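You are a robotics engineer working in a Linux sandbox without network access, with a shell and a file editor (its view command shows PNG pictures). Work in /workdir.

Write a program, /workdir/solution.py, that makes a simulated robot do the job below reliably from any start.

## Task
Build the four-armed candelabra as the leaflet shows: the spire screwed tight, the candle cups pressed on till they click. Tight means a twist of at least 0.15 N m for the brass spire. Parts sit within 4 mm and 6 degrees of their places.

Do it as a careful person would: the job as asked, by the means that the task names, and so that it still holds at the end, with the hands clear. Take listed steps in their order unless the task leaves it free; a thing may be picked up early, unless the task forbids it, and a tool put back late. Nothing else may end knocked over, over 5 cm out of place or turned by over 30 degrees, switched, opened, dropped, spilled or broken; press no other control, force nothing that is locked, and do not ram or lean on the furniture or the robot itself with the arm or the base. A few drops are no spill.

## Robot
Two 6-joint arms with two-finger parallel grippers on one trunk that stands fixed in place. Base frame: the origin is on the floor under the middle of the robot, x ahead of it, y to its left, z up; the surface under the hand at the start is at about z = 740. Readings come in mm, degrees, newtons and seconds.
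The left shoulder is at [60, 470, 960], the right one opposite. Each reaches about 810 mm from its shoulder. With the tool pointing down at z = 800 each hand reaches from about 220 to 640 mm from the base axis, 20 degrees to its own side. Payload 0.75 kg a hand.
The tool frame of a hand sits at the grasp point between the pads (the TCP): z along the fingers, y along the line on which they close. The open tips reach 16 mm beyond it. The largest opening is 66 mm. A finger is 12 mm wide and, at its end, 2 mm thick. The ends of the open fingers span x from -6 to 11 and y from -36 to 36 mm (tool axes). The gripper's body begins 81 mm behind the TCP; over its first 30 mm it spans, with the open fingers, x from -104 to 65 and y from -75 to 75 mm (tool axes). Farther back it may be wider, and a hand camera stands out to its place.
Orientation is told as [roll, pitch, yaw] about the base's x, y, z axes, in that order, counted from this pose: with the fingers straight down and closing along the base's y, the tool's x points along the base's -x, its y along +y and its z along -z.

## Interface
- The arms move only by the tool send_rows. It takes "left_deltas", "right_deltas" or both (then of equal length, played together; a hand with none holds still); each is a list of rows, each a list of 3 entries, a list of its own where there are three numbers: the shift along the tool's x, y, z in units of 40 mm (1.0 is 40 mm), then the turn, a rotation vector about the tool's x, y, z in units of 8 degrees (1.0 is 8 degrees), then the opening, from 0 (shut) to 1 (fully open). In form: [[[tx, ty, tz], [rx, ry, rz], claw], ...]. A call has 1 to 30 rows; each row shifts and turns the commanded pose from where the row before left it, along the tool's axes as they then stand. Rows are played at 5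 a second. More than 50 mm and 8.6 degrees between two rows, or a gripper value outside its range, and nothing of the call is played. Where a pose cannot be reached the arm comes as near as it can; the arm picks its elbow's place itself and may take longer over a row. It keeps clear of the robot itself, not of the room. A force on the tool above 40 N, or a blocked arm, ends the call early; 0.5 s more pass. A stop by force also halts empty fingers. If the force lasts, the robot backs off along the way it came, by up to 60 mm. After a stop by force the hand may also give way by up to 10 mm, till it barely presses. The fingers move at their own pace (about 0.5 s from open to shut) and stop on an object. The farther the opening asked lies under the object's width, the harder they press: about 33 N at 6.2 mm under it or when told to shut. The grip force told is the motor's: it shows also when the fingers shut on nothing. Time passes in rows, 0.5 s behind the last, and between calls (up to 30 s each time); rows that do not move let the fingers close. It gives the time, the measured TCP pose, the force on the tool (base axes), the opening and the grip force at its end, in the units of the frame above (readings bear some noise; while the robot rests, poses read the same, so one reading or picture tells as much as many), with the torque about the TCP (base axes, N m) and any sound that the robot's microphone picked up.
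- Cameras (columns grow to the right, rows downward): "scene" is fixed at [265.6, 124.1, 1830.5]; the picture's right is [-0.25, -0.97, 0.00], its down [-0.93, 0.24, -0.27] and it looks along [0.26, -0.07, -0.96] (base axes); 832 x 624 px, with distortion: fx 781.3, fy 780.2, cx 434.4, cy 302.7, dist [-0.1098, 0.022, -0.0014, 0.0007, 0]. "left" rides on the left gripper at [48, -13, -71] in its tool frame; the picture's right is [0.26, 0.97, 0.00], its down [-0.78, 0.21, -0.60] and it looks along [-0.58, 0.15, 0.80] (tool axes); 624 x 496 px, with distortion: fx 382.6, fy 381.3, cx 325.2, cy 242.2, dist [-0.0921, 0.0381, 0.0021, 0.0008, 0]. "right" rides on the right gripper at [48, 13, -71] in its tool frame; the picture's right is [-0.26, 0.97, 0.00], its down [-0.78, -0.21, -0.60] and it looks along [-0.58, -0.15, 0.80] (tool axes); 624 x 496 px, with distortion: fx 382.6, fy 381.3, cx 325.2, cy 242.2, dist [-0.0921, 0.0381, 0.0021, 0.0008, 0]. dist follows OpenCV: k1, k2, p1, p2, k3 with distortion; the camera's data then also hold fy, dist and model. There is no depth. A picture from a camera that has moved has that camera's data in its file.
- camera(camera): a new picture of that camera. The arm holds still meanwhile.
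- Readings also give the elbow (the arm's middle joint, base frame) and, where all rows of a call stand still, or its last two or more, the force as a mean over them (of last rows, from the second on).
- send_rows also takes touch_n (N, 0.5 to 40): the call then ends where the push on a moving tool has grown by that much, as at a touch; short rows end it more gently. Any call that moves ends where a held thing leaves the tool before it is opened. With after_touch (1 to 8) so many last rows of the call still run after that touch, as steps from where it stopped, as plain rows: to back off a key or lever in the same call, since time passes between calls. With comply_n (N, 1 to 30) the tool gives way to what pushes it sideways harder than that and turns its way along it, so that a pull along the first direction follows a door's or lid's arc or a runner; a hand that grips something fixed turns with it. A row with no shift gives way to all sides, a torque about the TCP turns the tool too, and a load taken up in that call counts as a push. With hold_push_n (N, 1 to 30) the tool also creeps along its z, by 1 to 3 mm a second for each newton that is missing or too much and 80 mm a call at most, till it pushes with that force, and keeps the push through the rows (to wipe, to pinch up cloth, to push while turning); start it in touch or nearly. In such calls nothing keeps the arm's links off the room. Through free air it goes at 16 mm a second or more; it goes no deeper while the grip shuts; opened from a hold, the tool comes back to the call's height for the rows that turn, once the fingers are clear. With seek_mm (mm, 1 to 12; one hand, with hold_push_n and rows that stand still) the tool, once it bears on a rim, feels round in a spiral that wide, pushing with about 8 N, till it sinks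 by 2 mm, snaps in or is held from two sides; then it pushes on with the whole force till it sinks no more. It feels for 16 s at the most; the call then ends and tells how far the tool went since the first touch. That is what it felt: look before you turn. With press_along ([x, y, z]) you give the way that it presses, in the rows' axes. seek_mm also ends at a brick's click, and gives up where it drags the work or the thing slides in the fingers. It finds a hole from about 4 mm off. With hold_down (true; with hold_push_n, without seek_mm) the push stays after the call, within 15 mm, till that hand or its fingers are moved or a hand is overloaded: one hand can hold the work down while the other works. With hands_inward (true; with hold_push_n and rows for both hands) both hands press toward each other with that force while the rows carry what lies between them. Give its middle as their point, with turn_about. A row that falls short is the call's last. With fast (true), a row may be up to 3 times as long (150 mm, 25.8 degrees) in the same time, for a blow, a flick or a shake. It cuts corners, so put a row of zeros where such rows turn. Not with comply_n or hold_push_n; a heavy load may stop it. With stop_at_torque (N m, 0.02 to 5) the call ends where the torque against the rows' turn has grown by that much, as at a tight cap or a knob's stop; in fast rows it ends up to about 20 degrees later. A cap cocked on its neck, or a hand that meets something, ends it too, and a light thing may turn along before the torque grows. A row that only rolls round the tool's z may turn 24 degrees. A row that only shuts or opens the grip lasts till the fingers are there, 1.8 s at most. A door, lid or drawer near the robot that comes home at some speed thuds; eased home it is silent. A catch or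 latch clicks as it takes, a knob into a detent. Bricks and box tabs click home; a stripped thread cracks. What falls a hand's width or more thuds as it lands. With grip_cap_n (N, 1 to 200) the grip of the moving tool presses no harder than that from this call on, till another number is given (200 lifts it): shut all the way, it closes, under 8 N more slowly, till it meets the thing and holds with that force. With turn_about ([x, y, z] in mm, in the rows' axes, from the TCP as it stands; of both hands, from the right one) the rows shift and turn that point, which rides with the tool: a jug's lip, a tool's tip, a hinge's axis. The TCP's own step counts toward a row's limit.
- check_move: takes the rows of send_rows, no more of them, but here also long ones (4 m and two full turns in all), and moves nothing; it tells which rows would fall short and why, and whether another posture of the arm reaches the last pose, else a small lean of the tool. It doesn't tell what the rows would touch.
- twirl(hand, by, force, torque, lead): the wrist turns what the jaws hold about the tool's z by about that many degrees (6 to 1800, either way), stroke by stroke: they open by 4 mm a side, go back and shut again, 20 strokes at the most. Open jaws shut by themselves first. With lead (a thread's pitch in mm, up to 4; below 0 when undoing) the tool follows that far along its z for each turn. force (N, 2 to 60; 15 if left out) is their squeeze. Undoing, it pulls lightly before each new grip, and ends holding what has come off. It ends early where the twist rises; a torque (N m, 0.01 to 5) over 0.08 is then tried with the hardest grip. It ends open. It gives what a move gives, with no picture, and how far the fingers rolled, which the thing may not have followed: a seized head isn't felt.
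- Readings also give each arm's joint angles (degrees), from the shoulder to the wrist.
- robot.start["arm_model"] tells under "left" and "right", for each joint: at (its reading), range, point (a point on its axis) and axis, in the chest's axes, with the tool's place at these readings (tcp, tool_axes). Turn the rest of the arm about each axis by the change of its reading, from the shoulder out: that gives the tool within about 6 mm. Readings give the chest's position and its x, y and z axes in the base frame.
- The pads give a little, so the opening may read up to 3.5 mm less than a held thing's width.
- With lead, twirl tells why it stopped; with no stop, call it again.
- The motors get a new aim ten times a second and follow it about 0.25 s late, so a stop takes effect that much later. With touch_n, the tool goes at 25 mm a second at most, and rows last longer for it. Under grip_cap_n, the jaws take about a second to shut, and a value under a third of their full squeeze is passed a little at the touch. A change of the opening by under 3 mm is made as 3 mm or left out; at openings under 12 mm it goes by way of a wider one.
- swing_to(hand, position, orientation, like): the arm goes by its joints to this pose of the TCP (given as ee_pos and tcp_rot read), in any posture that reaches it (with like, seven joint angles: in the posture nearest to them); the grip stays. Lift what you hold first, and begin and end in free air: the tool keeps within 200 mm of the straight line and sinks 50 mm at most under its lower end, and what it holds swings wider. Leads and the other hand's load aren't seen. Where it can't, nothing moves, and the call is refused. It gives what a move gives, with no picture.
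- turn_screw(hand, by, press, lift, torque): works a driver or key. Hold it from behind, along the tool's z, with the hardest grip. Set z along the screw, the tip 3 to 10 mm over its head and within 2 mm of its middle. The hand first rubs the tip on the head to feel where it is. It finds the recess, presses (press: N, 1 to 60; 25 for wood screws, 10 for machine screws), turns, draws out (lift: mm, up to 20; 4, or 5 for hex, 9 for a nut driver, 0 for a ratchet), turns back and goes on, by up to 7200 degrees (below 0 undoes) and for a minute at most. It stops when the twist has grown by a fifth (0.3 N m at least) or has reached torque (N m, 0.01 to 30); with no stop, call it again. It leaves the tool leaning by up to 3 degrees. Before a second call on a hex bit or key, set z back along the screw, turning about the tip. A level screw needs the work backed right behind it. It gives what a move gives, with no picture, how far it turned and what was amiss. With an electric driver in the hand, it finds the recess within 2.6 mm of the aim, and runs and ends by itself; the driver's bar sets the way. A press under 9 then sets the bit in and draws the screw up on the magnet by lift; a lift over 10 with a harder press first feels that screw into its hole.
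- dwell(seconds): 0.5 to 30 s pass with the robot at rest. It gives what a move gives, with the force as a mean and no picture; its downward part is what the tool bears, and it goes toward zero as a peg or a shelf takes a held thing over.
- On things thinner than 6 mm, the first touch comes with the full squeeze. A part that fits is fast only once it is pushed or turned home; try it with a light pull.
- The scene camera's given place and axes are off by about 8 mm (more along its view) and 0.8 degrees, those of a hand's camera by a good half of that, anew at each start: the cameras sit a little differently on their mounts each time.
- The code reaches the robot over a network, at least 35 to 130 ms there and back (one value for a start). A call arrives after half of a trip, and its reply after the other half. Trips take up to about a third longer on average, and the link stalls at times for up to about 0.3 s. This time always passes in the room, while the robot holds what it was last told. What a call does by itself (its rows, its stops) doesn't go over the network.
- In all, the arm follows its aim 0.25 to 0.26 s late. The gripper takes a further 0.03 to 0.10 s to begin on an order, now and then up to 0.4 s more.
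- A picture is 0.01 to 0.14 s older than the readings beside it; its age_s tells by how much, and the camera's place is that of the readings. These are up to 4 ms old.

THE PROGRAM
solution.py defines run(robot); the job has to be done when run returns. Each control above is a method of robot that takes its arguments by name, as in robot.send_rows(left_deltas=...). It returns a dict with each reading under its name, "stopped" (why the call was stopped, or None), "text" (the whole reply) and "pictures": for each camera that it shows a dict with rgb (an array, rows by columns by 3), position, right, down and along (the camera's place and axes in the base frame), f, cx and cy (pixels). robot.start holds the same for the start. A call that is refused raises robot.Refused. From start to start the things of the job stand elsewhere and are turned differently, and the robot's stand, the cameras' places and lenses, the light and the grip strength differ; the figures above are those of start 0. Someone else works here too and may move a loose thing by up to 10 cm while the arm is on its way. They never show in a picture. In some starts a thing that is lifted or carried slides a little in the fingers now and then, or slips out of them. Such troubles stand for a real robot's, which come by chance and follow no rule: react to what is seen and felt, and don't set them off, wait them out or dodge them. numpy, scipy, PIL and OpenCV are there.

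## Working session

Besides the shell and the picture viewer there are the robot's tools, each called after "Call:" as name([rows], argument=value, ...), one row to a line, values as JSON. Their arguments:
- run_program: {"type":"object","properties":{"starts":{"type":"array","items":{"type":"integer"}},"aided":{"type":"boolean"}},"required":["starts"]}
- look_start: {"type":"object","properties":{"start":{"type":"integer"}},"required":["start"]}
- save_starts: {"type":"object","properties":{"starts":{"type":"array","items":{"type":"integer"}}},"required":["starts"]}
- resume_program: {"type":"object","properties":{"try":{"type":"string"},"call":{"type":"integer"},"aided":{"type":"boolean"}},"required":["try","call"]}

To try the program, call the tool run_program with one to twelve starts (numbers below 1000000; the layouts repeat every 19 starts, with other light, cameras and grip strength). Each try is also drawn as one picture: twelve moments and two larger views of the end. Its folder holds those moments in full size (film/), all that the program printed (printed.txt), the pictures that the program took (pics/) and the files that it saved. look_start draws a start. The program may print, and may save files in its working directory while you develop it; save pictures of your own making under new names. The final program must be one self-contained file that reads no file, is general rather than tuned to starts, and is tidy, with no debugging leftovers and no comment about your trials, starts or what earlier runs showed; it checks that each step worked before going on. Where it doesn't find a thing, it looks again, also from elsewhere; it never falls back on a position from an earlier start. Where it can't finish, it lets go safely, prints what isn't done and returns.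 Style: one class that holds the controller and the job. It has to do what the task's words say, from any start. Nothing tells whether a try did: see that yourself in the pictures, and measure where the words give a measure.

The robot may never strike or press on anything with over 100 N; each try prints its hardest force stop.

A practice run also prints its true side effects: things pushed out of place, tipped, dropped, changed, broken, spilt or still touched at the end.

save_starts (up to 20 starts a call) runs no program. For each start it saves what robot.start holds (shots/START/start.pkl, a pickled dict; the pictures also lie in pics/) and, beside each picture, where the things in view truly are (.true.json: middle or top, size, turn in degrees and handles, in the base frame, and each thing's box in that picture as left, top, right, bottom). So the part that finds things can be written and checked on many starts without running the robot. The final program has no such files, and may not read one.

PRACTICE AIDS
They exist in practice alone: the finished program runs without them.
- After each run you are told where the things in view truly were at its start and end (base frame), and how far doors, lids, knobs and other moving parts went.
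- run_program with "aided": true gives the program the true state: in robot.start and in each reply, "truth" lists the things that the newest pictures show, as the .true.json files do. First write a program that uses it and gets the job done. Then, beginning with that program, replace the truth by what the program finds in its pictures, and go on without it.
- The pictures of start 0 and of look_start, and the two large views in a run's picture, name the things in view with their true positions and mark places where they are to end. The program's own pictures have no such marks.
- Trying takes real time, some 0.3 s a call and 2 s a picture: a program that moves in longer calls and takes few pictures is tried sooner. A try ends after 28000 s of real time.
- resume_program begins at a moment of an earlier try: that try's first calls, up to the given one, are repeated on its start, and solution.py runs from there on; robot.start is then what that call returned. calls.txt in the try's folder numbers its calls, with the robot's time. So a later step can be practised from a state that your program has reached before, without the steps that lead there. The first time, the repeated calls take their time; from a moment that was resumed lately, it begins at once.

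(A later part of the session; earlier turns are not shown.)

```bash
cd /workdir; cat src/e_find.py src/f_room.py
```

```text
# ---------------------------------------------------------------- finding things

CELL = 2.0
TABLE_LOW, TABLE_HIGH = np.array([216.0, -680.0, 734.0]), np.array([824.0, 600.0, 846.0])


def read_map(view, image, points):
    pixels = np.clip(np.rint(project(view, points)[0]).astype(int), 0, np.array(image.shape[::-1]) - 1)
    return image[pixels[:, 1], pixels[:, 0]]


def find_tray(views):
    """The tray's pose, from its green felt and then from its edges."""
    xs, ys = np.arange(250, 800, 4.0), np.arange(-600, 600, 4.0)
    points, green = lattice(xs, ys, [TABLE + FELT]), 0
    for view in views:
        green = green + in_sight(view, points) * (read_map(view, colour_ratios(view.rgb)[1], points) - view.cast[0] < -0.25)
    patches, _ = ndimage.label(np.reshape(green > 1, (len(xs), len(ys))))
    felt = points[patches.ravel() == np.bincount(patches[patches > 0], minlength=2)[1:].argmax() + 1]
    centre, _, angle = cv2.minAreaRect(felt[:, :2].astype(np.float32))
    guess = shift(*centre, TABLE) @ turn(2, rad((angle + 45) % 90 - 45))
    return fit([belief(make_tray(), guess, (10.0, 0.01))], views, (10, 6, 3, 2), cover_of([]), budget=400).pose


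def find_leaflet(marks):
    """The pose of the leaning leaflet's lower edge, from the marks on its print."""
    marks = marks[(marks[:, 2] > 785) & (marks[:, 2] < 1020) & (np.abs(marks[:, 0] - 290 - 0.57 * marks[:, 2]) < 70)]
    terms, weight = np.c_[np.ones(len(marks)), marks[:, 1]], np.ones(len(marks))
    ahead = marks[:, 0] - 0.57 * (marks[:, 2] - TABLE)
    for _ in range(20):
        line = np.linalg.lstsq(terms * weight[:, None], ahead * weight, rcond=None)[0]
        weight = 1 / np.hypot(1, (terms @ line - ahead) / 2)
    middle = np.mean(np.percentile(marks[weight > 0.5, 1], [0.5, 99.5]))
    return shift(line[0] + line[1] * middle, middle, TABLE) @ turn(2, -np.arctan(line[1]))


def metal_volume(views, low, high):
    """For each cell, the share of the views that see metal there; copper counts below zero."""
    counts = np.ceil((high - low) / (4 * CELL)).astype(int)
    blocks = lattice(*map(np.arange, counts)) * 4
    centres = low + (blocks + 1.5) * CELL
    seen = np.array([in_sight(v, centres, margin=3.0) for v in views])
    metal = [colour_maps(v)[..., 3] for v in views]
    votes = sum(s * read_map(v, cv2.dilate(np.abs(m), np.ones((13, 13))), centres) for v, m, s in zip(views, metal, seen))
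    likely = (votes > 0.6 * seen.sum(0)) & (seen.sum(0) >= 2)
    cells = (blocks[likely, None] + lattice(*[np.arange(4)] * 3)).reshape(-1, 3)
    seen, share = np.repeat(seen[:, likely], 64, 1), np.zeros((2, len(cells)))
    for view, image, mine in zip(views, metal, seen):
        found = read_map(view, image, low + cells[mine] * CELL)
        share[:, mine] += [np.abs(found), found]
    volume = np.zeros(counts * 4, np.float32)
    volume[tuple(cells.T)] = (share[0] / seen.sum(0)) ** 3 * np.where(share[1] < -0.2 * share[0], -1, 1)
    return volume


def spread_out(points, count):
    """So many of the points, each as far as can be from those before it."""
    chosen, distance = [], norm(points - points.mean(0)) + 1000
    for _ in range(count):
        chosen.append(points[distance.argmax()])
        distance = np.minimum(distance, norm(points - chosen[-1]))
    return np.array(chosen)


def orientations(folds, step, most_tilt):
    """Turns, about a step apart, that look different on a shape with so many folds (0: round)."""
    tilts = np.arange(0, most_tilt + 1e-6, step)
    ways = np.array([(t, a) for t in tilts for a in np.arange(0, 2 * np.pi - step / 2, step / max(np.sin(t), 1e-3))])
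    spins = turn(2, np.arange(0, 2 * np.pi / folds - 1e-6, step) if folds else [0.0])
    return ((turn(2, ways[:, 1]) @ turn(1, ways[:, 0]))[:, None] @ spins).reshape(-1, 4, 4)


@cache
def template(kind):
    """Probes inside and around a shape, in many orientations, and the weight of each."""
    shape, (anchor, most_tilt) = SHAPES[kind], SEARCH[kind]
    cloud, tree = shape.cloud[shape.cloud[:, 2] < (28 if kind == "foot" else 99)], cKDTree(shape.cloud[:, :3])
    exposed = np.all([tree.query(cloud[:, :3] + d * cloud[:, 3:])[0] > 0.85 * d for d in (4.5, 9)], 0)
    around = spread_out(cloud[exposed], 96)
    inside = spread_out(cloud, 48)
    probes = np.vstack([inside[:, :3] - 2.2 * inside[:, 3:], around[:, :3] + 4.5 * around[:, 3:]]) - anchor
    turns = orientations(0, rad(4), rad(most_tilt)) if kind == "foot" else orientations(shape.folds, rad(15), rad(most_tilt))
    sideways = np.clip(1.05 - 1.4 * np.abs(turns[:, 2, :3] @ around[:, 3:].T), 0.02, 1)
    weights = np.hstack([np.full((len(turns), 48), 1 / 48), -0.8 * sideways / sideways.sum(1, keepdims=True)])
    return turns @ shift(*-np.array(anchor)), np.rint(carry(turns, probes) / CELL).astype(np.int32), weights.T.astype(np.float32)


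def propose(kind, volume, low, count):
    """Distinct poses at which the shape fills the volume best and has free space around it."""
    shape, (turns, probes, weights) = SHAPES[kind], template(kind)
    border = np.abs(probes).max() + 1
    field = np.pad((np.clip(volume, 0, 1) * 50).astype(np.uint8), border)
    offsets = (probes @ field.strides).T.astype(np.int32)
    cells = 2 * np.argwhere(ndimage.uniform_filter(volume, 3)[::2, ::2, ::2] > 0.4)
    seeds, field = ((cells + border) @ field.strides).astype(np.int32), field.ravel()
    if not len(seeds):
        return []
    first = sum(field[seeds[:, None] + offsets[k]] for k in range(5))
    tally = np.cumsum(np.bincount(first.ravel(), minlength=256)[::-1])[::-1]
    seed, way = np.nonzero(first >= max(50, np.argmax(tally < 500000) - 1))
    score = sum(field[seeds[seed] + offset[way]] * weight[way] for offset, weight in zip(offsets, weights)) / 50
    order, poses = np.argsort(-score)[:40000], []
    found, score = shift(*(low + cells[seed[order]] * CELL).T) @ turns[way[order]], score[order]
    marks = [[0, 0, -22], [0, 0, 28], [PIN, 0, 45]] if kind == "arm" else [[0, 0, 0], [0, 0, 40]]
    places, middles = carry(found, np.array(marks)), carry(found, shape.middle[None])[:, 0]
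    while len(poses) < count and len(score) and score.max() > 0.08:
        best = score.argmax()
        poses.append(found[best])
        score[norm(places - places[best]).max(1) < 12] = 0
        score[norm(middles - middles[best]) < 20] *= 0.85
    return poses


def carve(volume, low, shape, pose, margin):
    """Empties the cells in and near a shape."""
    points, cells = carry(pose, shape.cloud[:, :3]), np.argwhere(volume)
    cells = cells[norm(low + cells * CELL - points.mean(0)) < 2 * shape.reach]
    distance, nearest = cKDTree(points).query(low + cells * CELL)
    inside = np.sum((low + cells * CELL - points[nearest]) * (shape.cloud[nearest, 3:] @ pose[:3, :3].T), 1) < 0
    volume[tuple(cells[(distance < margin) | (inside & (distance < 20))].T)] = 0


def overlap(a, b):
    """The share of the smaller part that runs through the other."""
    a, b = sorted((a, b), key=lambda part: len(SHAPES[part.kind].cloud))
    points, cloud = carry(invert(b.pose) @ a.pose, SHAPES[a.kind].inner), SHAPES[b.kind].cloud
    distance, nearest = cKDTree(cloud[:, :3]).query(points)
    return np.mean((np.sum((points - cloud[nearest, :3]) * cloud[nearest, 3:], 1) < 0) & (distance < 15) | (distance < 2))


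def cover_of(parts):
    return np.vstack([np.zeros((0, 3))] + [carry(p.pose, SHAPES[p.kind].screen) for p in parts]).astype(np.float32)


def over_floor(tray, points):
    """How high points lie over the table or the tray."""
    local = carry(invert(tray), points)
    return local[..., 2] - FELT * np.all(np.abs(local[..., :2]) < TRAY_HALF, -1)


def judge(kind, pose, views, cover, tray, spans=(3, 2), budget=110):
    """A part fitted from this guess, with a merit that tells how well it explains the pictures."""
    shape = SHAPES[kind]
    views = best_views(views, shape, pose, 6)
    cover = cover[norm(cover[:, :2] - pose[:2, 3]) < 200]
    part = fit([belief(shape, pose, (6.0, 0.25))], views, spans, cover, budget=budget)
    lowest = np.percentile(over_floor(tray, carry(part.pose, shape.cloud[:, :3])), 0.5)
    resting = np.interp(lowest, [-9, -3, 10, 14], [0.5, 1, 1, 0.85]) * (1 + 0.03 * part.pose[2, 2])
    coloured = min(1, filled(shape, part.pose, views, cover, PAINT[kind]) / 0.75)
    merit = part.support / USUAL_SUPPORT[kind] * min(1, part.count / 150) * coloured * resting
    return SimpleNamespace(kind=kind, pose=part.pose, merit=merit)


def rested(kind, pose, tray):
    """The pose moved up or down onto the floor."""
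    return shift(0, 0, -np.percentile(over_floor(tray, carry(pose, SHAPES[kind].cloud[:, :3])), 0.3)) @ pose


def look_alikes(part):
    """Poses at which a part looks much the same as at its own."""
    if part.kind == "foot":
        return part.pose @ turn(2, rad([0, 22.5, 45, 67.5]))
    waist = shift(0, 0, dict(hub=13.4, pan=9, knop=17, stem=30, cup=25).get(part.kind, 0))
    return [part.pose] + [part.pose @ waist @ turn(0, np.pi) @ invert(waist)] * bool(waist[2, 3])


def find_parts(views, wanted, volume, low, known, tray, least_merit):
    """Looks for so many parts of each kind in the volume, apart from the known ones."""
    found = []
    for part in known:
        carve(volume, low, SHAPES[part.kind], part.pose, 9 if part.kind == "foot" else 4)
    for kinds, effort, least in [(("foot", "knop"), 5, 0.7), (wanted, 4, 0.75), (wanted, 16, 0.7), (wanted, 40, 0)]:
        missing = {kind: wanted.get(kind, 0) - sum(p.kind == kind for p in found) for kind in kinds}
        cover, pool = cover_of(known + found), []
        for kind in (kind for kind in kinds if missing[kind]):
            guesses = propose(kind, PAINT[kind] * volume, low, effort + 3 * missing[kind])
            spans = (12, 8, 5, 3) if kind == "foot" else (5, 3)
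            rough = sorted((judge(kind, pose, views, cover, tray, spans, 70) for pose in guesses), key=lambda p: -p.merit)
            fine = [judge(kind, pose, views, cover, tray) for p in rough[:effort // 4 + 2 * missing[kind]] for pose in look_alikes(p)]
            fine = sorted(fine, key=lambda p: -p.merit)
            pool += fine + [judge(kind, rested(kind, p.pose, tray), views, cover, tray, (3, 3, 2)) for p in fine[:2 * missing[kind]]]
        for part in sorted(pool, key=lambda p: -p.merit):
            if missing[part.kind] and part.merit > max(least, least_merit) and all(overlap(part, p) < 0.12 for p in known + found):
                found.append(part)
                missing[part.kind] -= 1
                carve(volume, low, SHAPES[part.kind], part.pose, 9 if part.kind == "foot" else 4)
    return found


def filled(shape, pose, views, cover, paint):
    """The share of the shape's visible picture that has its colour."""
    points, found = carry(pose, shape.inner), [np.zeros(1)]
    for view in views:
        around = project(view, points[in_sight(view, points, cover)])[0][:, None] + [[-1.5, 0], [1.5, 0], [0, 1.5], [0, -1.5]]
        found += [(paint * sample(colour_maps(view), around)[..., 3]).max(1)] if len(around) else []
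    return np.mean(np.clip(np.concatenate(found), 0, 1))


def best_views(views, shape, pose, count):
    """The views that show most of the shape, and largest."""
    points = carry(pose, shape.inner)
    worth = np.array([in_sight(v, points).mean() ** 2 * v.lens[0, 0] / norm(v.pose[:3, 3] - points[0]) for v in views])
    return [views[i] for i in np.argsort(-worth)[:count] if worth[i] > 0.1]


SHAPES = make_shapes()
# For each kind: a point deep inside it, and the largest tilt at which it is looked for.
SEARCH = dict(foot=((0, 0, 16), 16), knop=((0, 0, 17), 180), hub=((0, 0, 25), 180), stem=((0, 0, 26), 180), pan=((0, 0, 5), 180),
              cup=((0, 0, 22), 180), spire=((0, 0, 9), 180), arm=((0, 0, 12), 180))
PAINT = dict.fromkeys(SEARCH, 1) | {"knop": -1}
COUNT = dict(foot=1, stem=1, hub=1, knop=1, spire=1, arm=4, pan=4, cup=4)
USUAL_SUPPORT = dict(foot=0.35, stem=0.46, hub=0.42, knop=0.44, spire=0.5, arm=0.46, pan=0.55, cup=0.35)
LEAST_MERIT, LEAST_SUPPORT = 0.55, 0.1


# ---------------------------------------------------------------- room to move

FAR, FIELD_CELL, GRAZE = 30.0, 1.5, 1.5
PEG = solid([turned([4, 0, 4, 13, 0, 13])])
STAND = [((-400, -900, 0), (205, 900, 800)), ((-400, -360, 0), (100, 360, 2000)),
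         ((-50, 360, 0), (170, 580, 1000)), ((-50, -580, 0), (170, -360, 1000))]


def distance_to_shape(shape, pose, points):
    if not hasattr(shape, "field"):
        shape.corner = shape.skin[:, :3].min(0) - FAR - 2
        cells = np.rint((shape.skin[:, :3] - shape.corner) / FIELD_CELL).astype(int)
        empty = np.ones(cells.max(0) + int(FAR / FIELD_CELL) + 2, bool)
        empty[tuple(cells.T)] = False
        shape.field = np.minimum(ndimage.distance_transform_edt(empty, FIELD_CELL), FAR).astype(np.float32)
    cells = np.rint((carry(invert(pose), points) - shape.corner) / FIELD_CELL).astype(int)
    return shape.field.ravel()[np.ravel_multi_index(np.moveaxis(cells, -1, 0), shape.field.shape, mode="clip")]


def distance_to_box(frame, low, high, points):
    local = carry(invert(frame), points)
    beyond = np.maximum(low - local, local - high)
    return norm(np.maximum(beyond, 0)) + np.minimum(beyond.max(-1), 0)


def distances(room, points):
    """How far points lie from the room's boxes, shapes and robot blocks; FAR at the most."""
    flat = points.reshape(-1, 3)
    out, (x, y, z) = np.full(len(flat), FAR), flat.T.copy()
    lowest, highest = flat.min(0), flat.max(0)
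    for low, high, measure in room:
        if (low < highest).all() and (high > lowest).all():
            near = np.flatnonzero((z < high[2]) & (z > low[2]) & (x > low[0]) & (x < high[0]) & (y > low[1]) & (y < high[1]))
            if len(near):
                out[near] = np.minimum(out[near], measure(flat[near]))
    return out.reshape(points.shape[:-1])


def obstacle(corners, measure):
    return corners.min(0) - FAR, corners.max(0) + FAR, measure


def shape_obstacle(shape, pose):
    return obstacle(carry(pose, shape.cloud[:, :3]), partial(distance_to_shape, shape, pose))


def box_obstacle(frame, low, high):
    return obstacle(carry(frame, lattice(*zip(low, high))), partial(distance_to_box, frame, np.array(low), np.array(high)))


def block_obstacle(shape, pose):
    def measure(points):
        return (carry(invert(pose), points) @ shape.planes[:, :3].T + shape.planes[:, 3]).max(1) - 8
    return obstacle(carry(pose, shape.corners), measure)


def furniture(tray, leaflet):
    boxes = [(tray, (-900, -1500, -300), (900, 1500, -GRAZE)), (tray, (*-TRAY_HALF, -9), (*TRAY_HALF, FELT - GRAZE)),
             (leaflet @ turn(1, rad(30)), (-2, -228, -10), (150, 228, 305))] + [(np.eye(4), *box) for box in STAND]
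    return [box_obstacle(*box) for box in boxes] + [shape_obstacle(PEG, tray @ shift(x, y, FELT)) for x, y, _, _ in PEGS]


def hand_probes(tip_spacing, spacing):
    """Points on the shut hand: place, how each follows the opening, and the room that it needs."""
    finger = FINGERS[0].surface
    finger = np.vstack([thinned(finger[finger[:, 2] > -6], tip_spacing), thinned(finger[finger[:, 2] <= -6], spacing / 2)])
    body = thinned(np.vstack([b.surface for b in GRIPPER]), spacing)
    need = np.interp(finger[:, 2], [-60, -10, 10], [6, 2.5, 0.7])
    return np.vstack([np.c_[finger * [1, side, 1], np.full(len(finger), side / 2), need] for side in (1, -1)]
                     + [np.c_[body, np.tile([0, 9], (len(body), 1))]])


HAND_PROBES, COARSE_PROBES = hand_probes(3.5, 17), hand_probes(9, 24)
HAND_CORNERS = np.insert(np.vstack([carry(pose, b.corners) for b, pose in hand_blocks(np.eye(4), 20)]), 3, 1, axis=1)
FOREARM_PROBES = thinned(FOREARM_BLOCK.surface[FOREARM_BLOCK.surface[:, 0] > -220], 26)


def hand_points(tool, gap, probes=HAND_PROBES):
    return carry(tool, probes[:, :3] + np.outer(probes[:, 3], [0, gap, 0]))


def spare_room(room, hand, q, gap, probes=HAND_PROBES, load=None):
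    """By how much an arm, and the points that it carries, have more room than they need, at each posture."""
    _, wrist, tool = links(hand, q)
    points = [hand_points(tool, gap, probes), carry(wrist, FOREARM_PROBES)] + ([] if load is None else [carry(tool, load)])
    need = np.r_[probes[:, 4], np.full(len(FOREARM_PROBES), 12), np.zeros(0 if load is None else len(load))]
    return (distances(room, np.concatenate(points, -2)) - need).min(-1)


# ---------------------------------------------------------------- grasps

# Where a part may be taken: a place, the width there, the fingers' headings and skews in degrees, and a merit.
EVERY_WAY, SKEWED = range(0, 360, 15), range(-75, 91, 15)
GRIP_SITES = dict(
    foot=[((0, 0, 48), 7, [0], [0], 0), ((0, 0, 60), 7, [0], [0], -0.3)],
    stem=[((0, 0, 27), 37.4, [0], [0], 0), ((0, 0, 58), 20, [0], [0], -0.8)],
    hub=[((0, 0, 33), 24.8, [0, 22, 45, 68], [0], 0), ((0, 0, 25), 24.8, [45], [0], 0),
         ((SOCKET, 0, 17), 18.8, range(0, 360, 30), [0], -0.8)],
    knop=[((0, 0, 17), 28.6, [0], [0], 0)],
    spire=[((0, 0, 8), 22.4, [0], [0], 0), ((0, 0, 12), 22.4, [0], [0], 0), ((0, 0, 26.5), 18.6, [0], [0], -0.1)],
    arm=[((0, 0, 7), 13, EVERY_WAY, [0], 0), ((0, 0, 15), 13, EVERY_WAY, [0], 0), ((PIN, 0, 14), 13.6, EVERY_WAY, [0], -0.1)],
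    pan=[((0, 0, 8.7), 48.2, [0], [0], 0)],
    cup=[((0, 0, 21), 25, [0], [0], 0), ((0, 0, 29), 25, [0], [0], 0), ((0, 0, 3), 17.6, [0], [0], -0.8)])
# Grasps that are only good enough to fetch a part from an awkward place.
ROUGH_SITES = dict(
    foot=[], pan=[], hub=[((0, 0, 20), 40, [0, 45], [90], 0)],
    stem=[((0, 0, z), width, [0], SKEWED[2:9], 0) for z, width in ((24, 38), (32, 38), (57, 24))],
    knop=[((0, 0, 17), 34, [0], SKEWED, 0)],
    spire=[((0, 0, z), width, [0], SKEWED[1:10], 0) for z, width in ((5, 24), (9, 24), (26, 19), (38, 8))],
    arm=[((x, 0, z), width, [75, 90, 105, 255, 270, 285], [skew, -skew], merit) for x, z, width, skew, merit in (
        (0, -12, 8, 0, 0), (0, 20, 13, 0, 0), (PIN, 12, 14, 0, 0), (PIN, 33, 7, 0, -0.5), (31, 4.5, 7, 25, -0.5),
        (17, 18, 7, 90, -0.5), (52, -15, 7, 90, -0.5))],
    cup=[((0, 0, z), width, [0], SKEWED, 0) for z, width in ((5, 20), (19, 38), (23, 32), (28, 32))])
PAD_MIDDLE = 3.0


def pinch(points, tool, opening):
    """Where fingers that close from this opening meet the points: the width, its middle and both contact patches."""
    x, y, z = carry(invert(tool), points).T
    low, high, slant = (np.interp(z, FINGER_SLICES[::-1, 0], FINGER_SLICES[::-1, i]) for i in (1, 2, 3))
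    between = (z < 15.5) & (x > low) & (x < high) & (np.abs(y) - slant < opening / 2)
    if not between.any():
        return 0, 0, []
    x, y, z, slant = x[between], y[between], z[between], slant[between]
    ends = [np.max(side * y - slant) for side in (1, -1)]
    return sum(ends), (ends[0] - ends[1]) / 2, [np.c_[x, z][side * y - slant > end - 0.6] for side, end in zip((1, -1), ends)]


@cache
def grasps(kind, rough=False):
    """The ways to hold a part: the tool's pose on it, the width, the opening beforehand, a merit and a leeway."""
    shape, found = SHAPES[kind], []
    points, back = thinned(shape.skin, 1.3)[:, :3], shift(0, 0, -np.arange(0, 40, 8.0))
    depths, offside, spares = ([8, 12, 14.5], 0.4, [12, 7]) if rough else ([2, 6, 9, 12], 0, [16, 11, 8])
    for place, width, headings, skews, merit in GRIP_SITES[kind] * (kind != "arm" or not rough) + ROUGH_SITES[kind] * rough:
        near = points[norm(points - place) < 50]
        for heading, skew, tilt, depth in lattice(headings, skews, range(0, 170, 10), depths):
            for roll in (0, 180):
                tool = shift(*place) @ turn(2, rad(heading)) @ turn(0, rad(skew)) @ turn(1, rad(180 + tilt)) @ turn(2, rad(roll))
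                tool = tool @ shift(-PAD_MIDDLE * (kind != "spire" or tilt > 0), 0, -depth)
                gap, middle, patches = pinch(near, tool, width + 12)
                if abs(middle) > 0.7 + 10 * offside or not 0.9 * width - 1 - 20 * offside < gap < width + 7:
                    continue
                tool, contact = tool @ shift(0, middle * rough, 0), np.vstack(patches)
                askew = norm(patches[0].mean(0) - patches[1].mean(0))
                if askew > max(3, offside * gap) or not -14 < contact[:, 1].mean() < 13 + 2 * rough:
                    continue
                for opening in np.minimum(gap + np.array(spares), OPEN):
                    if distance_to_shape(shape, np.eye(4), hand_points(tool @ back, opening, COARSE_PROBES)).min() > 2.2:
                        shallow = np.interp(contact[:, 1].mean(), [-14, -4, 6, 9, 12, 15], [0.5, 0, 0, 0.25, 1.2, 2.5])
                        firm = 0.1 * min(norm(contact.std(0)), 4) - 3 * rough * askew / gap
                        found.append((tool, gap, opening, merit + firm - shallow + (opening - gap) / 25, 2.0 * rough))
                        break
    return found


def grasp_table(found):
    return SimpleNamespace(**dict(zip(("tools", "widths", "openings", "merits", "leeways"), map(np.array, zip(*found)))))


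def symmetries(kind):
    return turn(2, np.arange(0, 2 * np.pi - 1e-6, 2 * np.pi / (SHAPES[kind].folds or 36)))


def nearest_like(kind, pose, other):
    """Among the poses at which a part looks as at this one, the nearest to the other."""
    folds, between = SHAPES[kind].folds, invert(pose) @ other
    angle = np.arctan2(between[1, 0] - between[0, 1], between[0, 0] + between[1, 1])
    return pose @ turn(2, np.round(angle * folds / (2 * np.pi)) * 2 * np.pi / folds if folds else angle)


# The leans, in degrees, at which a part rests on a flat top.
RESTS = dict(foot=[0], stem=[0, 90], hub=[0], knop=[0, 90], spire=[0, 95], arm=[90, -90], pan=[0], cup=[0, 78])
WAITING_PLACES = [(290, 120), (290, -170), (330, 290), (330, -300)]
MASS = dict(foot=0.6, stem=0.3, hub=0.35, knop=0.12, spire=0.08, arm=0.09, pan=0.05, cup=0.06)
STROKE, TIGHT, THREAD, PITCH, SPIRE_OPENING = rad(160), 0.15, 6.0, 1.0, 38.0
HOVER, LIFT, REGRASP, MOUTH_RANGE = 48.0, 40.0, 2.0, 48.0
JOINT_LEVERS = np.array([600.0, 600.0, 450.0, 200.0, 220.0, 120.0])

# How high a part stays before it is screwed or pressed home.
PROUD = dict(spire=THREAD, cup=5.0)
# How each part sits on its host, and how far it slides on.
SEATS = dict(stem=("foot", shift(0, 0, 34)[None], 152), hub=("foot", shift(0, 0, 100)[None], 86),
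             knop=("foot", shift(0, 0, 140)[None], 46), spire=("foot", shift(0, 0, 174)[None], 12),
             arm=("hub", QUARTERS @ shift(SOCKET, 0, 26.7), TENON), pan=("arm", shift(PIN, 0, 24.6)[None], 20.8),
             cup=("arm", shift(PIN, 0, 34.6)[None], 10.8))
```

```bash
cd /workdir; cat src/m_ctl.py
```

```text
# ---------------------------------------------------------------- the controller and the job

PARK = rad([0, -20, 100, 0, 80, 0])
SURVEY = rad([[21, -6, 103, 10, 92, 12], [-16, -18, 131, 78, 62, 68], [-8, 9, 90, 64, 40, 105],
              [10, 42, 39, 42, 84, 101], [43, 23, 74, 23, 40, 59], [35, 43, 29, -21, 81, -92],
              [44, 32, 49, -44, 104, -92], [76, 18, 84, -64, 77, -117], [65, 0, 114, -74, 86, -46]])
# Per arm: joint offsets, wrist backlash, then the camera's shift and turn on its mount.
ARM_SPREAD = np.r_[rad([2, 1.5, 1.5, 3, 2, 2, 0.15, 0.15]), [5.0] * 3, rad([0.4] * 3)]
SCENE_SPREAD = np.r_[[12.0] * 3, rad([1.0] * 3)]
# A joint rests off its command by sag (per N m of load) and, against its motion, by friction.
SAG = rad([0, 0.17, 0.15, 0.5, 0.7, 0.5])
COMPLIANCE = rad([0.72, 0.3, 0.28, 1.0, 1.2, 3.0])
FRICTION, LOAD_FRICTION = rad([0.26, 0.10, 0.13, 0.08, 0.08, 0.15]), rad([0, 0.096, 0.096, 0, 0, 0])
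# How far a held part may be from where it is thought to be, along and about the tool's axes.
GRIP_SPREAD = np.array([2, 0.5, 2, 0.04, 0.12, 0.04])
# How much is in doubt about where things are, and how many steps may pass without a part being built in.
NOTHING, SOMETHING, EVERYTHING, PATIENCE = 0, 1, 2, 30


class Trouble(Exception):
    """A step did not work out."""


class CandelabraBuilder:
    """Controls the two arms and builds the candelabra."""

    def __init__(self, robot):
        self.robot, self.reply = robot, robot.start
        self.arms = {}
        for hand in HANDS:
            q = read_joints(self.reply, hand)
            mount = invert(read_pose(self.reply, hand)) @ told_camera_pose(robot.start["pictures"][hand])
            self.arms[hand] = SimpleNamespace(
                q=q, command=q - SAG * gravity_torque(hand, q), mount=mount, errors=np.zeros(len(ARM_SPREAD)),
                lag=np.zeros((2, 6)), usual_lag=np.zeros((2, 6)), opening=OPEN, held=None, grip=None, load=0.0)
        self.scene_errors = np.zeros(6)
        self.casts, self.sample_views = dict.fromkeys(HANDS + ("scene",), (0.0, 0.0)), {}
        self.tray = self.leaflet = self.rack = self.site = None
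        self.furniture, self.parts, self.built = [], [], []
        self.doubt, self.clicks, self.tight, self.faults = NOTHING, 0, False, []
        self.chance = np.random.default_rng(0)

    # ------------------------------------------------------------ readings

    def call(self, control, **arguments):
        self.reply = getattr(self.robot, control)(**arguments)
        self.listen(self.reply)
        for hand, arm in self.arms.items():
            arm.q = read_joints(self.reply, hand)
        return self.reply

    def listen(self, reply):
        self.clicks += any(sound in str(reply.get("heard")) for sound in ("snap", "click"))
        return reply

    def joint_error(self, hand, q, errors=None):
        """By how much the links lie off the motors' angles q."""
        errors = self.arms[hand].errors if errors is None else errors
        play = np.tanh(gravity_torque(hand, q) / 0.05) * np.r_[0, 0, 0, errors[6:8], 0]
        return errors[:6] + play

    def joints(self, hand):
        return self.arms[hand].q + self.joint_error(hand, self.arms[hand].q)

    def tool(self, hand):
        return forward(hand, self.joints(hand))

    def mount(self, hand, errors=None):
        arm = self.arms[hand]
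        return nudged(arm.mount, (arm.errors if errors is None else errors)[8:])

    def gap(self, hand):
        return self.reply[hand + "_finger_gap"]

    def snap(self, camera):
        """A new picture with its calibrated camera."""
        picture = self.listen(self.robot.camera(camera=camera))["pictures"][camera]
        lens = np.array([[picture["f"], 0, picture["cx"]], [0, picture["fy"], picture["cy"]], [0, 0, 1.0]])
        told = told_camera_pose(picture)
        if camera in HANDS:
            arm = self.arms[camera]
            crept = inverse(camera, told @ invert(arm.mount))
            arm.q = crept if np.abs(crept - arm.q).max() < rad(2) else arm.q
        view = SimpleNamespace(camera=camera, rgb=picture["rgb"], lens=lens, dist=np.array(picture["dist"], float), told=told,
                               motors={h: self.arms[h].q for h in HANDS}, gaps={h: self.gap(h) for h in HANDS}, maps=[])
        self.sample_views[camera] = view
        return self.locate(view)

    def locate(self, view):
        view.joints = {h: q + self.joint_error(h, q) for h, q in view.motors.items()}
        view.tools = {h: forward(h, q) for h, q in view.joints.items()}
        view.pose = (nudged(view.told, self.scene_errors) if view.camera == "scene"
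                     else view.tools[view.camera] @ self.mount(view.camera))
        view.cast = self.casts[view.camera]
        view.blocks = [b for h in HANDS for b in arm_blocks(h, view.joints[h], view.gaps[h])[:2 if h == view.camera else 8]]
        return view

    # ------------------------------------------------------------ motion

    def rest_error(self, hand, q, rising):
        """Where joints come to rest, from their command, after rising or falling to q."""
        torque, lag = gravity_torque(hand, q, self.arms[hand].load), self.arms[hand].lag
        friction = FRICTION + LOAD_FRICTION * np.abs(torque)
        return SAG * torque + np.where(rising, lag[1] - friction, lag[0] + friction)

    def rows_to(self, hand, commands):
        """Rows that take the commanded pose through these joint commands."""
        arm, rows = self.arms[hand], []
        for goal in commands:
            start, whole = arm.command, step_between(forward(hand, arm.command), forward(hand, goal))
            pieces = int(max(norm(whole[:3]) / 46, norm(whole[3:]) / rad(8.2))) + 1
            poses = forward(hand, np.linspace(start, goal, pieces + 1))
            for a, b in zip(poses, poses[1:]):
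                step = step_between(np.eye(4), invert(a) @ b)
                rows.append([(step[:3] / 40).tolist(), (step[3:] / rad(8)).tolist(), arm.opening / OPEN])
            arm.command = goal
        return rows

    def play(self, hand, rows, **options):
        """Plays rows. After a stop the command is taken anew from where the arm stands."""
        arm = self.arms[hand]
        for first in range(0, len(rows), 30):
            stopped = self.call("send_rows", **{hand + "_deltas": rows[first:first + 30]}, **options)["stopped"]
            if stopped:
                arm.command = arm.q - SAG * gravity_torque(hand, arm.q, arm.load)
                return stopped
        return None

    def follow(self, hand, path, free=True, opening=None):
        """Takes the links through these joint angles, each joint led by its friction, and the fingers then to the opening."""
        arm = self.arms[hand]
        path = np.atleast_2d(path)
        path = path - self.joint_error(hand, path)
        at, error, commands = arm.q, arm.q - arm.command, []
        driven, rising = np.zeros(6, bool), np.zeros(6, bool)
        far = np.abs(path - arm.q).max(0) > rad(6)
        arm.lag = np.where(far, arm.usual_lag, arm.lag)
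        for q in path:
            moves = np.abs(q - at) > rad([0.015, 0.015, 0.02, 0.05, 0.04, 0.12])
            rising, driven = np.where(moves, q > at, rising), driven | moves
            error, at = np.where(driven, self.rest_error(hand, q, rising), error), np.where(moves, q, at)
            commands.append(at - error)
        rows = self.rows_to(hand, commands)
        arm.opening = opening or arm.opening
        stopped = self.play(hand, rows + self.rows_to(hand, commands[-1:] * 2))
        if free and not stopped:
            surprise = np.where(driven, np.clip(arm.q - at, -rad(0.8), rad(0.8)), 0)
            side = (rising.astype(int), np.arange(6))
            arm.lag[side] += 0.5 * surprise
            arm.usual_lag[side] += 0.3 * far * (arm.lag[side] - arm.usual_lag[side])
        return stopped

    def glide(self, hand, goal, pace=12.0, free=True):
        """Moves the tool along a straight line, by pace mm a row."""
        start = self.tool(hand)
        step = step_between(start, goal)
        count = int(max(norm(step[:3]) / pace, norm(step[3:]) / rad(5))) + 1
        path = inverse(hand, np.array([nudged(start, step * i / count) for i in range(1, count + 1)]))
        if not np.isfinite(path).all() or np.abs(np.diff(path, axis=0, prepend=[self.joints(hand)])).max() > 0.6:
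            raise Trouble("a straight move is out of reach")
        return self.follow(hand, path, free)

    def relax(self, hand):
        """Takes the strain off the joints, so that the arm neither creeps nor springs away."""
        arm = self.arms[hand]
        neutral = (self.rest_error(hand, arm.q, True) + self.rest_error(hand, arm.q, False)) / 2
        self.play(hand, self.rows_to(hand, [arm.q - neutral]))

    def push(self, hand, force):
        """Sets the command so far beyond the arm that the fingertips press with this force (N, base axes)."""
        arm = self.arms[hand]
        torque = jacobian(hand, arm.q)[:3].T @ force / 1000
        command = arm.q - self.rest_error(hand, arm.q, torque > 0) + COMPLIANCE * torque
        return self.play(hand, self.rows_to(hand, [*np.linspace(arm.command, command, 4)[1:], command, command]))

    def roll(self, hand, angle, pace=23.0, **options):
        """Rolls the tool round its z till the last joint has this angle, by pace degrees a row."""
        arm = self.arms[hand]
        change = np.degrees(angle - SIDE[hand] * arm.command[5])
        count = int(abs(change) / pace) + 1
        arm.command = np.r_[arm.command[:5], SIDE[hand] * angle]
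        rows = [[[0, 0, 0], [0, 0, by / 8], arm.opening / OPEN] for by in [change / count] * count + [0, 0]]
        return self.play(hand, rows, **options)

    def settle(self, hand, goal, within=1.0, tries=3):
        """Corrects the tool till it is that near to the goal; returns how near it came."""
        for attempt in range(tries + 1):
            step = step_between(self.tool(hand), goal)
            miss = max(norm(step[:3]), 40 * norm(step[3:]))
            if miss < within or attempt == tries or self.glide(hand, goal):
                return miss

    def sweep(self, hand, corners):
        """Goes by the joints through these postures, easing in and out. An empty hand opens at the end."""
        route = np.vstack([self.joints(hand), corners])
        fine = np.concatenate([np.linspace(a, b, 40, endpoint=False) for a, b in zip(route, route[1:])] + [route[-1:]])
        poses = forward(hand, fine)
        steps = np.array([step_between(a, b) for a, b in zip(poses, poses[1:])])
        cost = np.max([norm(steps[:, :3]) / 42, norm(steps[:, 3:]) / rad(7.8),
                       np.abs(np.diff(fine, axis=0)).max(1) / rad(9)], 0)
        along = np.r_[0, np.cumsum(cost + 1e-9)]
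        ease = min(0.45, along[-1] / 3)
        marks = np.r_[np.linspace(ease, along[-1] - ease, int(along[-1] - 2 * ease) + 2), along[-1]]
        path = np.column_stack([np.interp(marks, along, fine[:, j]) for j in range(6)])
        return self.follow(hand, path, opening=None if self.arms[hand].held else OPEN)

    # ------------------------------------------------------------ calibration

    def calibrate(self, views):
        """Finds the joints' offsets and the cameras' true places from marks that the views share."""
        size = len(ARM_SPREAD)
        share = {"left": slice(0, size), "right": slice(size, 2 * size), "scene": slice(2 * size, None)}

        def camera_at(view, errors):
            if view.camera == "scene":
                return nudged(view.told, errors)
            hand, q = view.camera, view.motors[view.camera]
            return forward(hand, q + self.joint_error(hand, q, errors)) @ self.mount(hand, errors)

        result = adjust_bundle(views, lambda errors: np.array([camera_at(v, errors[share[v.camera]]) for v in views]),
                               np.r_[ARM_SPREAD, ARM_SPREAD, SCENE_SPREAD])
        for hand in HANDS:
            self.arms[hand].errors = result.errors[share[hand]]
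        self.scene_errors = result.errors[share["scene"]]
        self.casts = {camera: colour_cast([v for v in views if v.camera == camera]) for camera in share}
        for view in views:
            self.locate(view)
        return result
```

```bash
cd /workdir; cat src/n_plan.py
```

```text
    # ------------------------------------------------------------ planning

    def standing(self, *but):
        """The parts that stand or lie somewhere."""
        but += tuple(arm.held for arm in self.arms.values())
        return [p for p in self.parts if p.sure and not any(p is b for b in but)]

    def room(self, *but):
        return self.furniture + [shape_obstacle(SHAPES[p.kind], p.pose) for p in self.standing(*but)]

    def other_arm(self, hand):
        """The other arm and what it holds, as obstacles."""
        other = OTHER[hand]
        arm, blocks = self.arms[other], arm_blocks(other, self.joints(other), self.gap(other))
        held = [shape_obstacle(SHAPES[arm.held.kind], self.tool(other) @ arm.grip)] if arm.held else []
        return [block_obstacle(*b) for b in blocks] + held

    def ease(self, hand, q):
        """How well the arm works in these postures: about 0 if well, and minus infinity if not at all."""
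        motors = q - self.arms[hand].errors[:6]
        margin = np.degrees(np.minimum(motors - JOINT_MIN, JOINT_MAX - motors))
        with np.errstate(invalid="ignore", over="ignore"):
            strain = np.sum([0, 0.5, 1, 0.5, 1, 0.5] * np.exp(-margin / [9, 4, 12, 9, 14, 9]), -1)
            return np.where(margin.min(-1) > 0, -strain, -np.inf)

    def options(self, hand, kind, poses, grips, rise, seat=False):
        """Rates taking or putting a part at each pose, in each of its like turns and with each grasp.

        Obstacles are left for check, which is only asked about the options that matter."""
        poses = poses[:, None] @ symmetries(kind)
        heights = ((invert(self.tray) @ poses)[:, :, None, 2:3] @ grips.tools)[..., 0, :]
        likely = (heights[..., 2] < 0.2) & (np.abs(heights[..., 1]) < 0.75) & (heights[..., 3] > 5)
        if seat and kind == "spire":
            likely &= (grips.tools[:, 2, 2] < -np.cos(rad(6))) & (grips.tools[:, 2, 3] < 24)
        likely[likely] = (heights[likely] @ HAND_CORNERS.T).min(-1) > -GRAZE
        pose, spin, grip = np.nonzero(likely)
        tools, score = poses[pose, spin] @ grips.tools[grip], np.full(likely.shape, -np.inf)
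        score[likely] = self.ease(hand, inverse(hand, tools)) - (0.5 if seat else 1.5) * tools[:, 2, 1] ** 2
        return SimpleNamespace(hand=hand, poses=poses, grips=grips, rise=rise, seat=seat, score=score,
                               best=score.max(1), checked=np.zeros(score.shape, bool))

    def check(self, table, entry, room):
        """Lowers the score of one option by how tight its way in and out is."""
        hand, grips, (pose, spin, grip) = table.hand, table.grips, entry
        tool = table.poses[pose, spin] @ grips.tools[grip]
        up = shift(0, 0, np.linspace(0, table.rise, int(table.rise / 16) + 2)[1:]) @ tool
        q = inverse(hand, np.concatenate([tool @ shift(0, 0, -np.array([0, 8, 22, HOVER])), up]))
        ease, spare = self.ease(hand, q), np.inf
        if ease.min() == -np.inf or np.abs(np.diff(q[np.r_[3:-1:-1, 4:len(q)]], axis=0)).max() > 0.5:
            spare = -1
        for postures, gap in [(q[:1], grips.openings[grip]), (q[1:4], grips.openings[grip]), (q[4:], grips.widths[grip]),
                              (q[3:4], grips.openings[grip] if table.seat else OPEN)]:
            spare = spare if spare < 0 else min(spare, spare_room(room, hand, postures, gap).min() + grips.leeways[grip])
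        table.score[entry] -= np.exp(-spare / 3) + 0.5 * (ease[0] - ease.min()) if spare >= 0 else np.inf
        table.checked[entry], table.best[pose, grip] = True, table.score[pose, :, grip].max()

    def best_moves(self, takes, goals, rests, room, least):
        """The best chain of moves from a take, by way of rests, to a goal; None if none scores above the least.

        Each argument holds one table for each hand. Returns the chain's score and its first move."""
        merits = takes[0].grips.merits
        while True:
            holding, resting = [np.array([t.best.max(0) for t in goals])], []
            for _ in range(2 if rests else 0):
                at_rest = np.array([t.best for t in rests])
                resting.append(np.max(at_rest + (merits + holding[-1])[:, None], (0, 2)) - REGRASP)
                holding.append(np.maximum(holding[-1], np.max(at_rest + resting[-1][:, None], 1)))
            total = np.array([t.best[0] for t in takes]) + merits + holding[-1]
            if total.max() <= least:
                return None
            hand, grip = np.unravel_index(total.argmax(), total.shape)
            chain = [(takes[hand], 0, grip)]
            for level in range(len(resting), 0, -1):
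                if holding[level][hand, grip] > holding[level - 1][hand, grip]:
                    rest = np.argmax(at_rest[hand, :, grip] + resting[level - 1])
                    chain.append((rests[hand], rest, grip))
                    onward = at_rest[:, rest] + merits + holding[level - 1]
                    hand, grip = np.unravel_index(onward.argmax(), onward.shape)
                    chain.append((rests[hand], rest, grip))
            chain.append((goals[hand], goals[hand].best[:, grip].argmax(), grip))
            chain = [(table, (pose, table.score[pose, :, grip].argmax(), grip)) for table, pose, grip in chain]
            if all(table.checked[entry] for table, entry in chain):
                (take, (_, spin, grip)), (put, (goal, put_spin, _)) = chain[:2]
                return SimpleNamespace(score=total.max(), hand=take.hand, start=take.poses[0, spin], grasp=take.grips.tools[grip],
                                       width=take.grips.widths[grip], opening=take.grips.openings[grip],
                                       firm=not take.grips.leeways[grip], end=put.poses[goal, put_spin],
                                       goal=goal if len(chain) == 2 else None)
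            for table, entry in chain:
                if not table.checked[entry]:
                    self.check(table, entry, room)

    def floor_at(self, points):
        return self.tray[2, 3] - (points[..., :2] - self.tray[:2, 3]) @ self.tray[:2, 2]

    def rests(self, part, leans, away):
        """Poses with these leans in which a part can wait on free places of the table, so far from the site."""
        shape, spots = SHAPES[part.kind], lattice(np.arange(275, 380, 15.0), np.arange(-440, 441, 20.0), [0])
        spots[:, 2] = self.floor_at(spots)
        others = [shape_obstacle(SHAPES[p.kind], p.pose) for p in self.standing(part)] + self.furniture[1:]
        ring = turn(2, np.arange(12) * np.pi / 6)[:, :3, 0] * shape.reach * 0.8
        free = distances(others, spots[:, None] + np.vstack([ring, [0, 0, 0]]) + [0, 0, 8]).min(1) > 14
        centre = self.built[0].pose if self.built else self.site
        spots = spots[free & (norm(spots[:, :2] - centre[:2, 3]) > away + shape.reach)]
        spots = np.unique([spots[norm(spots[:, :2] - wish).argmin()] for wish in WAITING_PLACES], axis=0)
        turns = [turn(2, yaw) @ turn(int(part.kind != "arm"), rad(lean)) @ shift(*-shape.middle)
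                 for lean in leans for yaw in rad(np.arange(0, 360, 15) if lean else np.arange(0, 90, 15)[:1 + 2 * shape.folds])]
        poses = [rested(part.kind, shift(*spot) @ t, self.tray) for spot in spots for t in turns]
        if part.kind == "arm" and leans is RESTS["arm"]:
            room, body = self.room(part, self.rack), shape.cloud[::4, :3]
            upright = [self.rack.pose @ shift(0, y, 0) @ way for y in RACK_HOLES for way in QUARTERS[::2]]
            poses += [pose for pose in upright if distances(room, carry(pose, body)).min() > 6]
        return np.array(poses)

    def choice_of(self, part, found):
        """A table of grasps whose merits are shuffled the more, the more often the part has given trouble."""
        grips = grasp_table(found)
        grips.merits = grips.merits + 0.25 * min(part.failures, 4) * self.chance.normal(size=len(found))
        return grips

    def plan_take(self, part, room, rough=False):
        """The best grasp of a part, whatever is to follow; None if there is none."""
        grips = self.choice_of(part, grasps(part.kind, rough))
        takes = [self.options(hand, part.kind, part.pose[None], grips, LIFT) for hand in HANDS]
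        return self.best_moves(takes, takes, [], room, -30)

    def plan_move(self, part, goals, rise, least=-12.0, regrasp=True):
        """The first move of the best way to bring a part, held or not, to one of the goals; None if there is no way.

        The goals are seats that it enters from the height rise, or without that places to set it down."""
        room, holder = self.room(part), next((arm for arm in self.arms.values() if arm.held is part), None)
        hold = [(invert(holder.grip), holder.width, holder.release, 0.0, 2.5)] if holder else []
        grips = self.choice_of(part, hold + grasps(part.kind) * (regrasp or not holder))
        takes = [self.options(hand, part.kind, part.pose[None], grips, LIFT) for hand in HANDS]
        fits = [self.options(hand, part.kind, goals, grips, rise or LIFT, bool(rise)) for hand in HANDS]
        for take, put in zip(takes, fits) if holder else ():
            take.checked[:], take.best[:] = True, -np.inf
            take.best[0, 0] = 0 if holder is self.arms[take.hand] else -np.inf
            put.best[:, 0] += 0 if holder.firm or not rise else -np.inf
        move = self.best_moves(takes, fits, [], room, least)
        least = move.score if move else least
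        if regrasp and least < -REGRASP and (holder or self.best_moves(takes, takes, [], room, -30)):
            poses = self.rests(part, RESTS[part.kind], 100)
            rests = [self.options(hand, part.kind, poses, grips, LIFT) for hand in HANDS]
            move = self.best_moves(takes, fits, rests, room, least) or move
        return move

    def plan_drag(self, foot, site):
        """The best grasp by which to slide the foot, which is too heavy to lift, to the site; None if there is none."""
        room, grips, end = self.room(foot), self.choice_of(foot, grasps("foot")), nearest_like("foot", site, foot.pose)
        way = np.array([nudged(foot.pose, share * step_between(foot.pose, end)) for share in np.linspace(0, 1, 6)])
        tables = [self.options(hand, "foot", way, grips, 10) for hand in HANDS]
        while True:
            total = np.array([table.score.mean(0) for table in tables]) + grips.merits
            hand, spin, grip = np.unravel_index(total.argmax(), total.shape)
            table, unchecked = tables[hand], np.flatnonzero(~tables[hand].checked[:, spin, grip])
            if total.max() == -np.inf:
                return None
            if not len(unchecked):
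                return SimpleNamespace(score=total.max(), hand=table.hand, start=table.poses[0, spin], end=table.poses[-1, spin],
                                       grasp=grips.tools[grip], width=grips.widths[grip], opening=grips.openings[grip], firm=True, goal=0)
            self.check(table, (unchecked[0], spin, grip), room)

    def route(self, hand, goal):
        """Postures by which the arm gets to the goal with room to spare."""
        arm, start, room = self.arms[hand], self.joints(hand), self.room() + self.other_arm(hand)
        load = carry(arm.grip, thinned(SHAPES[arm.held.kind].cloud[:, :3], 7)) if arm.held else None
        gap = self.gap(hand) if arm.held else arm.opening
        ends = forward(hand, np.array([start, goal]))
        spare_at_ends = spare_room(room, hand, np.array([start, goal]), gap, COARSE_PROBES, load)

        def passable(a, b, margin):
            count = int(np.abs(b - a) @ JOINT_LEVERS / 24) + 2
            q = np.linspace(a, b, count)
            tools = forward(hand, q)
            away = np.maximum(norm(tools[:, None, :3, 3] - ends[:, :3, 3]), 100 * norm(q[:, None] - [start, goal]))
            wanted = np.minimum(margin, (spare_at_ends - 1.5 + 0.2 * away).min(1))
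            return all(np.all(spare_room(room, hand, q[k::4], gap, COARSE_PROBES, load) >= wanted[k::4]) for k in range(min(4, count)))

        raised = shift(0, 0, np.array([50, 110, 180, 250]))[:, None] @ ends
        across = [nudged(a, step_between(a, b) * share) for a, b in raised for share in (1 / 3, 2 / 3)]
        tucked = np.array([start, goal]) + rad([[0, -15, 0, 0, 0, 0], [0, -35, 10, 0, 0, 0]])[:, None]
        vias = np.vstack([inverse(hand, np.concatenate([*raised, across, ends @ shift(0, 0, -70)])), *tucked, PARK])
        for margin, extra in ((16, 0), (12, 30), (5, 60)):
            scatter = np.linspace(start, goal, extra) + self.chance.normal(size=(extra, 6)) * rad([20, 20, 25, 30, 25, 30])
            nodes = np.vstack([vias, scatter])
            nodes = nodes[self.ease(hand, nodes) > -np.inf]
            nodes = np.vstack([start, goal, nodes[spare_room(room, hand, nodes, gap, COARSE_PROBES, load) > margin]])
            cost, clear = norm((nodes[:, None] - nodes) * JOINT_LEVERS) + 40, set()
            while True:
                before = sparse.csgraph.dijkstra(cost, indices=1, return_predecessors=True)[1]
                if before[0] < 0:
                    break
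                path = [0]
                while path[-1] != 1:
                    path.append(before[path[-1]])
                for i, j in zip(path, path[1:]):
                    if (i, j) not in clear and not passable(nodes[i], nodes[j], margin):
                        cost[i, j] = cost[j, i] = 0
                        break
                    clear.add((i, j))
                else:
                    return nodes[path[1:]]
        return None

    def viewpoints(self, hand, points, eyes, ranges=(170, 220, 290), heights=(12, 28, 45, 62), avoid=()):
        """Postures, the best first, in which a hand's camera sees the points from another side than these eyes."""
        centre = points.mean(0)
        bearing, height, distance, roll = lattice(rad(np.arange(0, 360, 15)), rad(heights), ranges,
                                                  rad([0, -35, 35, -70, 70, -110, 110, 180])).T
        aimed = shift(*centre) @ turn(2, bearing) @ turn(0, -np.pi / 2 - height) @ turn(2, roll) @ shift(0, 0, -distance)
        cameras = aimed @ turn(0, rad(-9))
        q = inverse(hand, cameras @ invert(self.mount(hand)))
        score = 0.5 * self.ease(hand, q) - distance / 200 - 0.1 * np.nan_to_num(norm(q - self.joints(hand)))
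        for eye in eyes:
            score -= 2.5 * np.abs(aimed[:, :3, 2] @ unit(centre - eye)) ** 3
        room, cover, rated = self.room() + self.other_arm(hand) + list(avoid), cover_of(self.standing()), []
        cover = cover[norm(cover - centre) < 260]
        screens = arm_blocks(OTHER[hand], self.joints(OTHER[hand]), self.gap(OTHER[hand]))
        order = np.argsort(-score)[:np.sum(score > -np.inf)]
        for batch in (order[i:i + 20] for i in range(0, len(order), 20)):
            if len(rated) > 2 and score[batch[0]] < max(merit for merit, _ in rated):
                break
            for i in batch[spare_room(room, hand, q[batch], OPEN, COARSE_PROBES) > 14]:
                view = copy(self.sample_views[hand])
                view.pose, view.blocks = cameras[i], screens + hand_blocks(forward(hand, q[i]), OPEN)[:2]
                facing_eye = points + 6 * unit(cameras[i, :3, 3] - points)
                rated.append((score[i] - 4 * (1 - in_sight(view, facing_eye, cover).mean()), i))
        return [q[i] for _, i in sorted(rated, reverse=True)[:5]]
```

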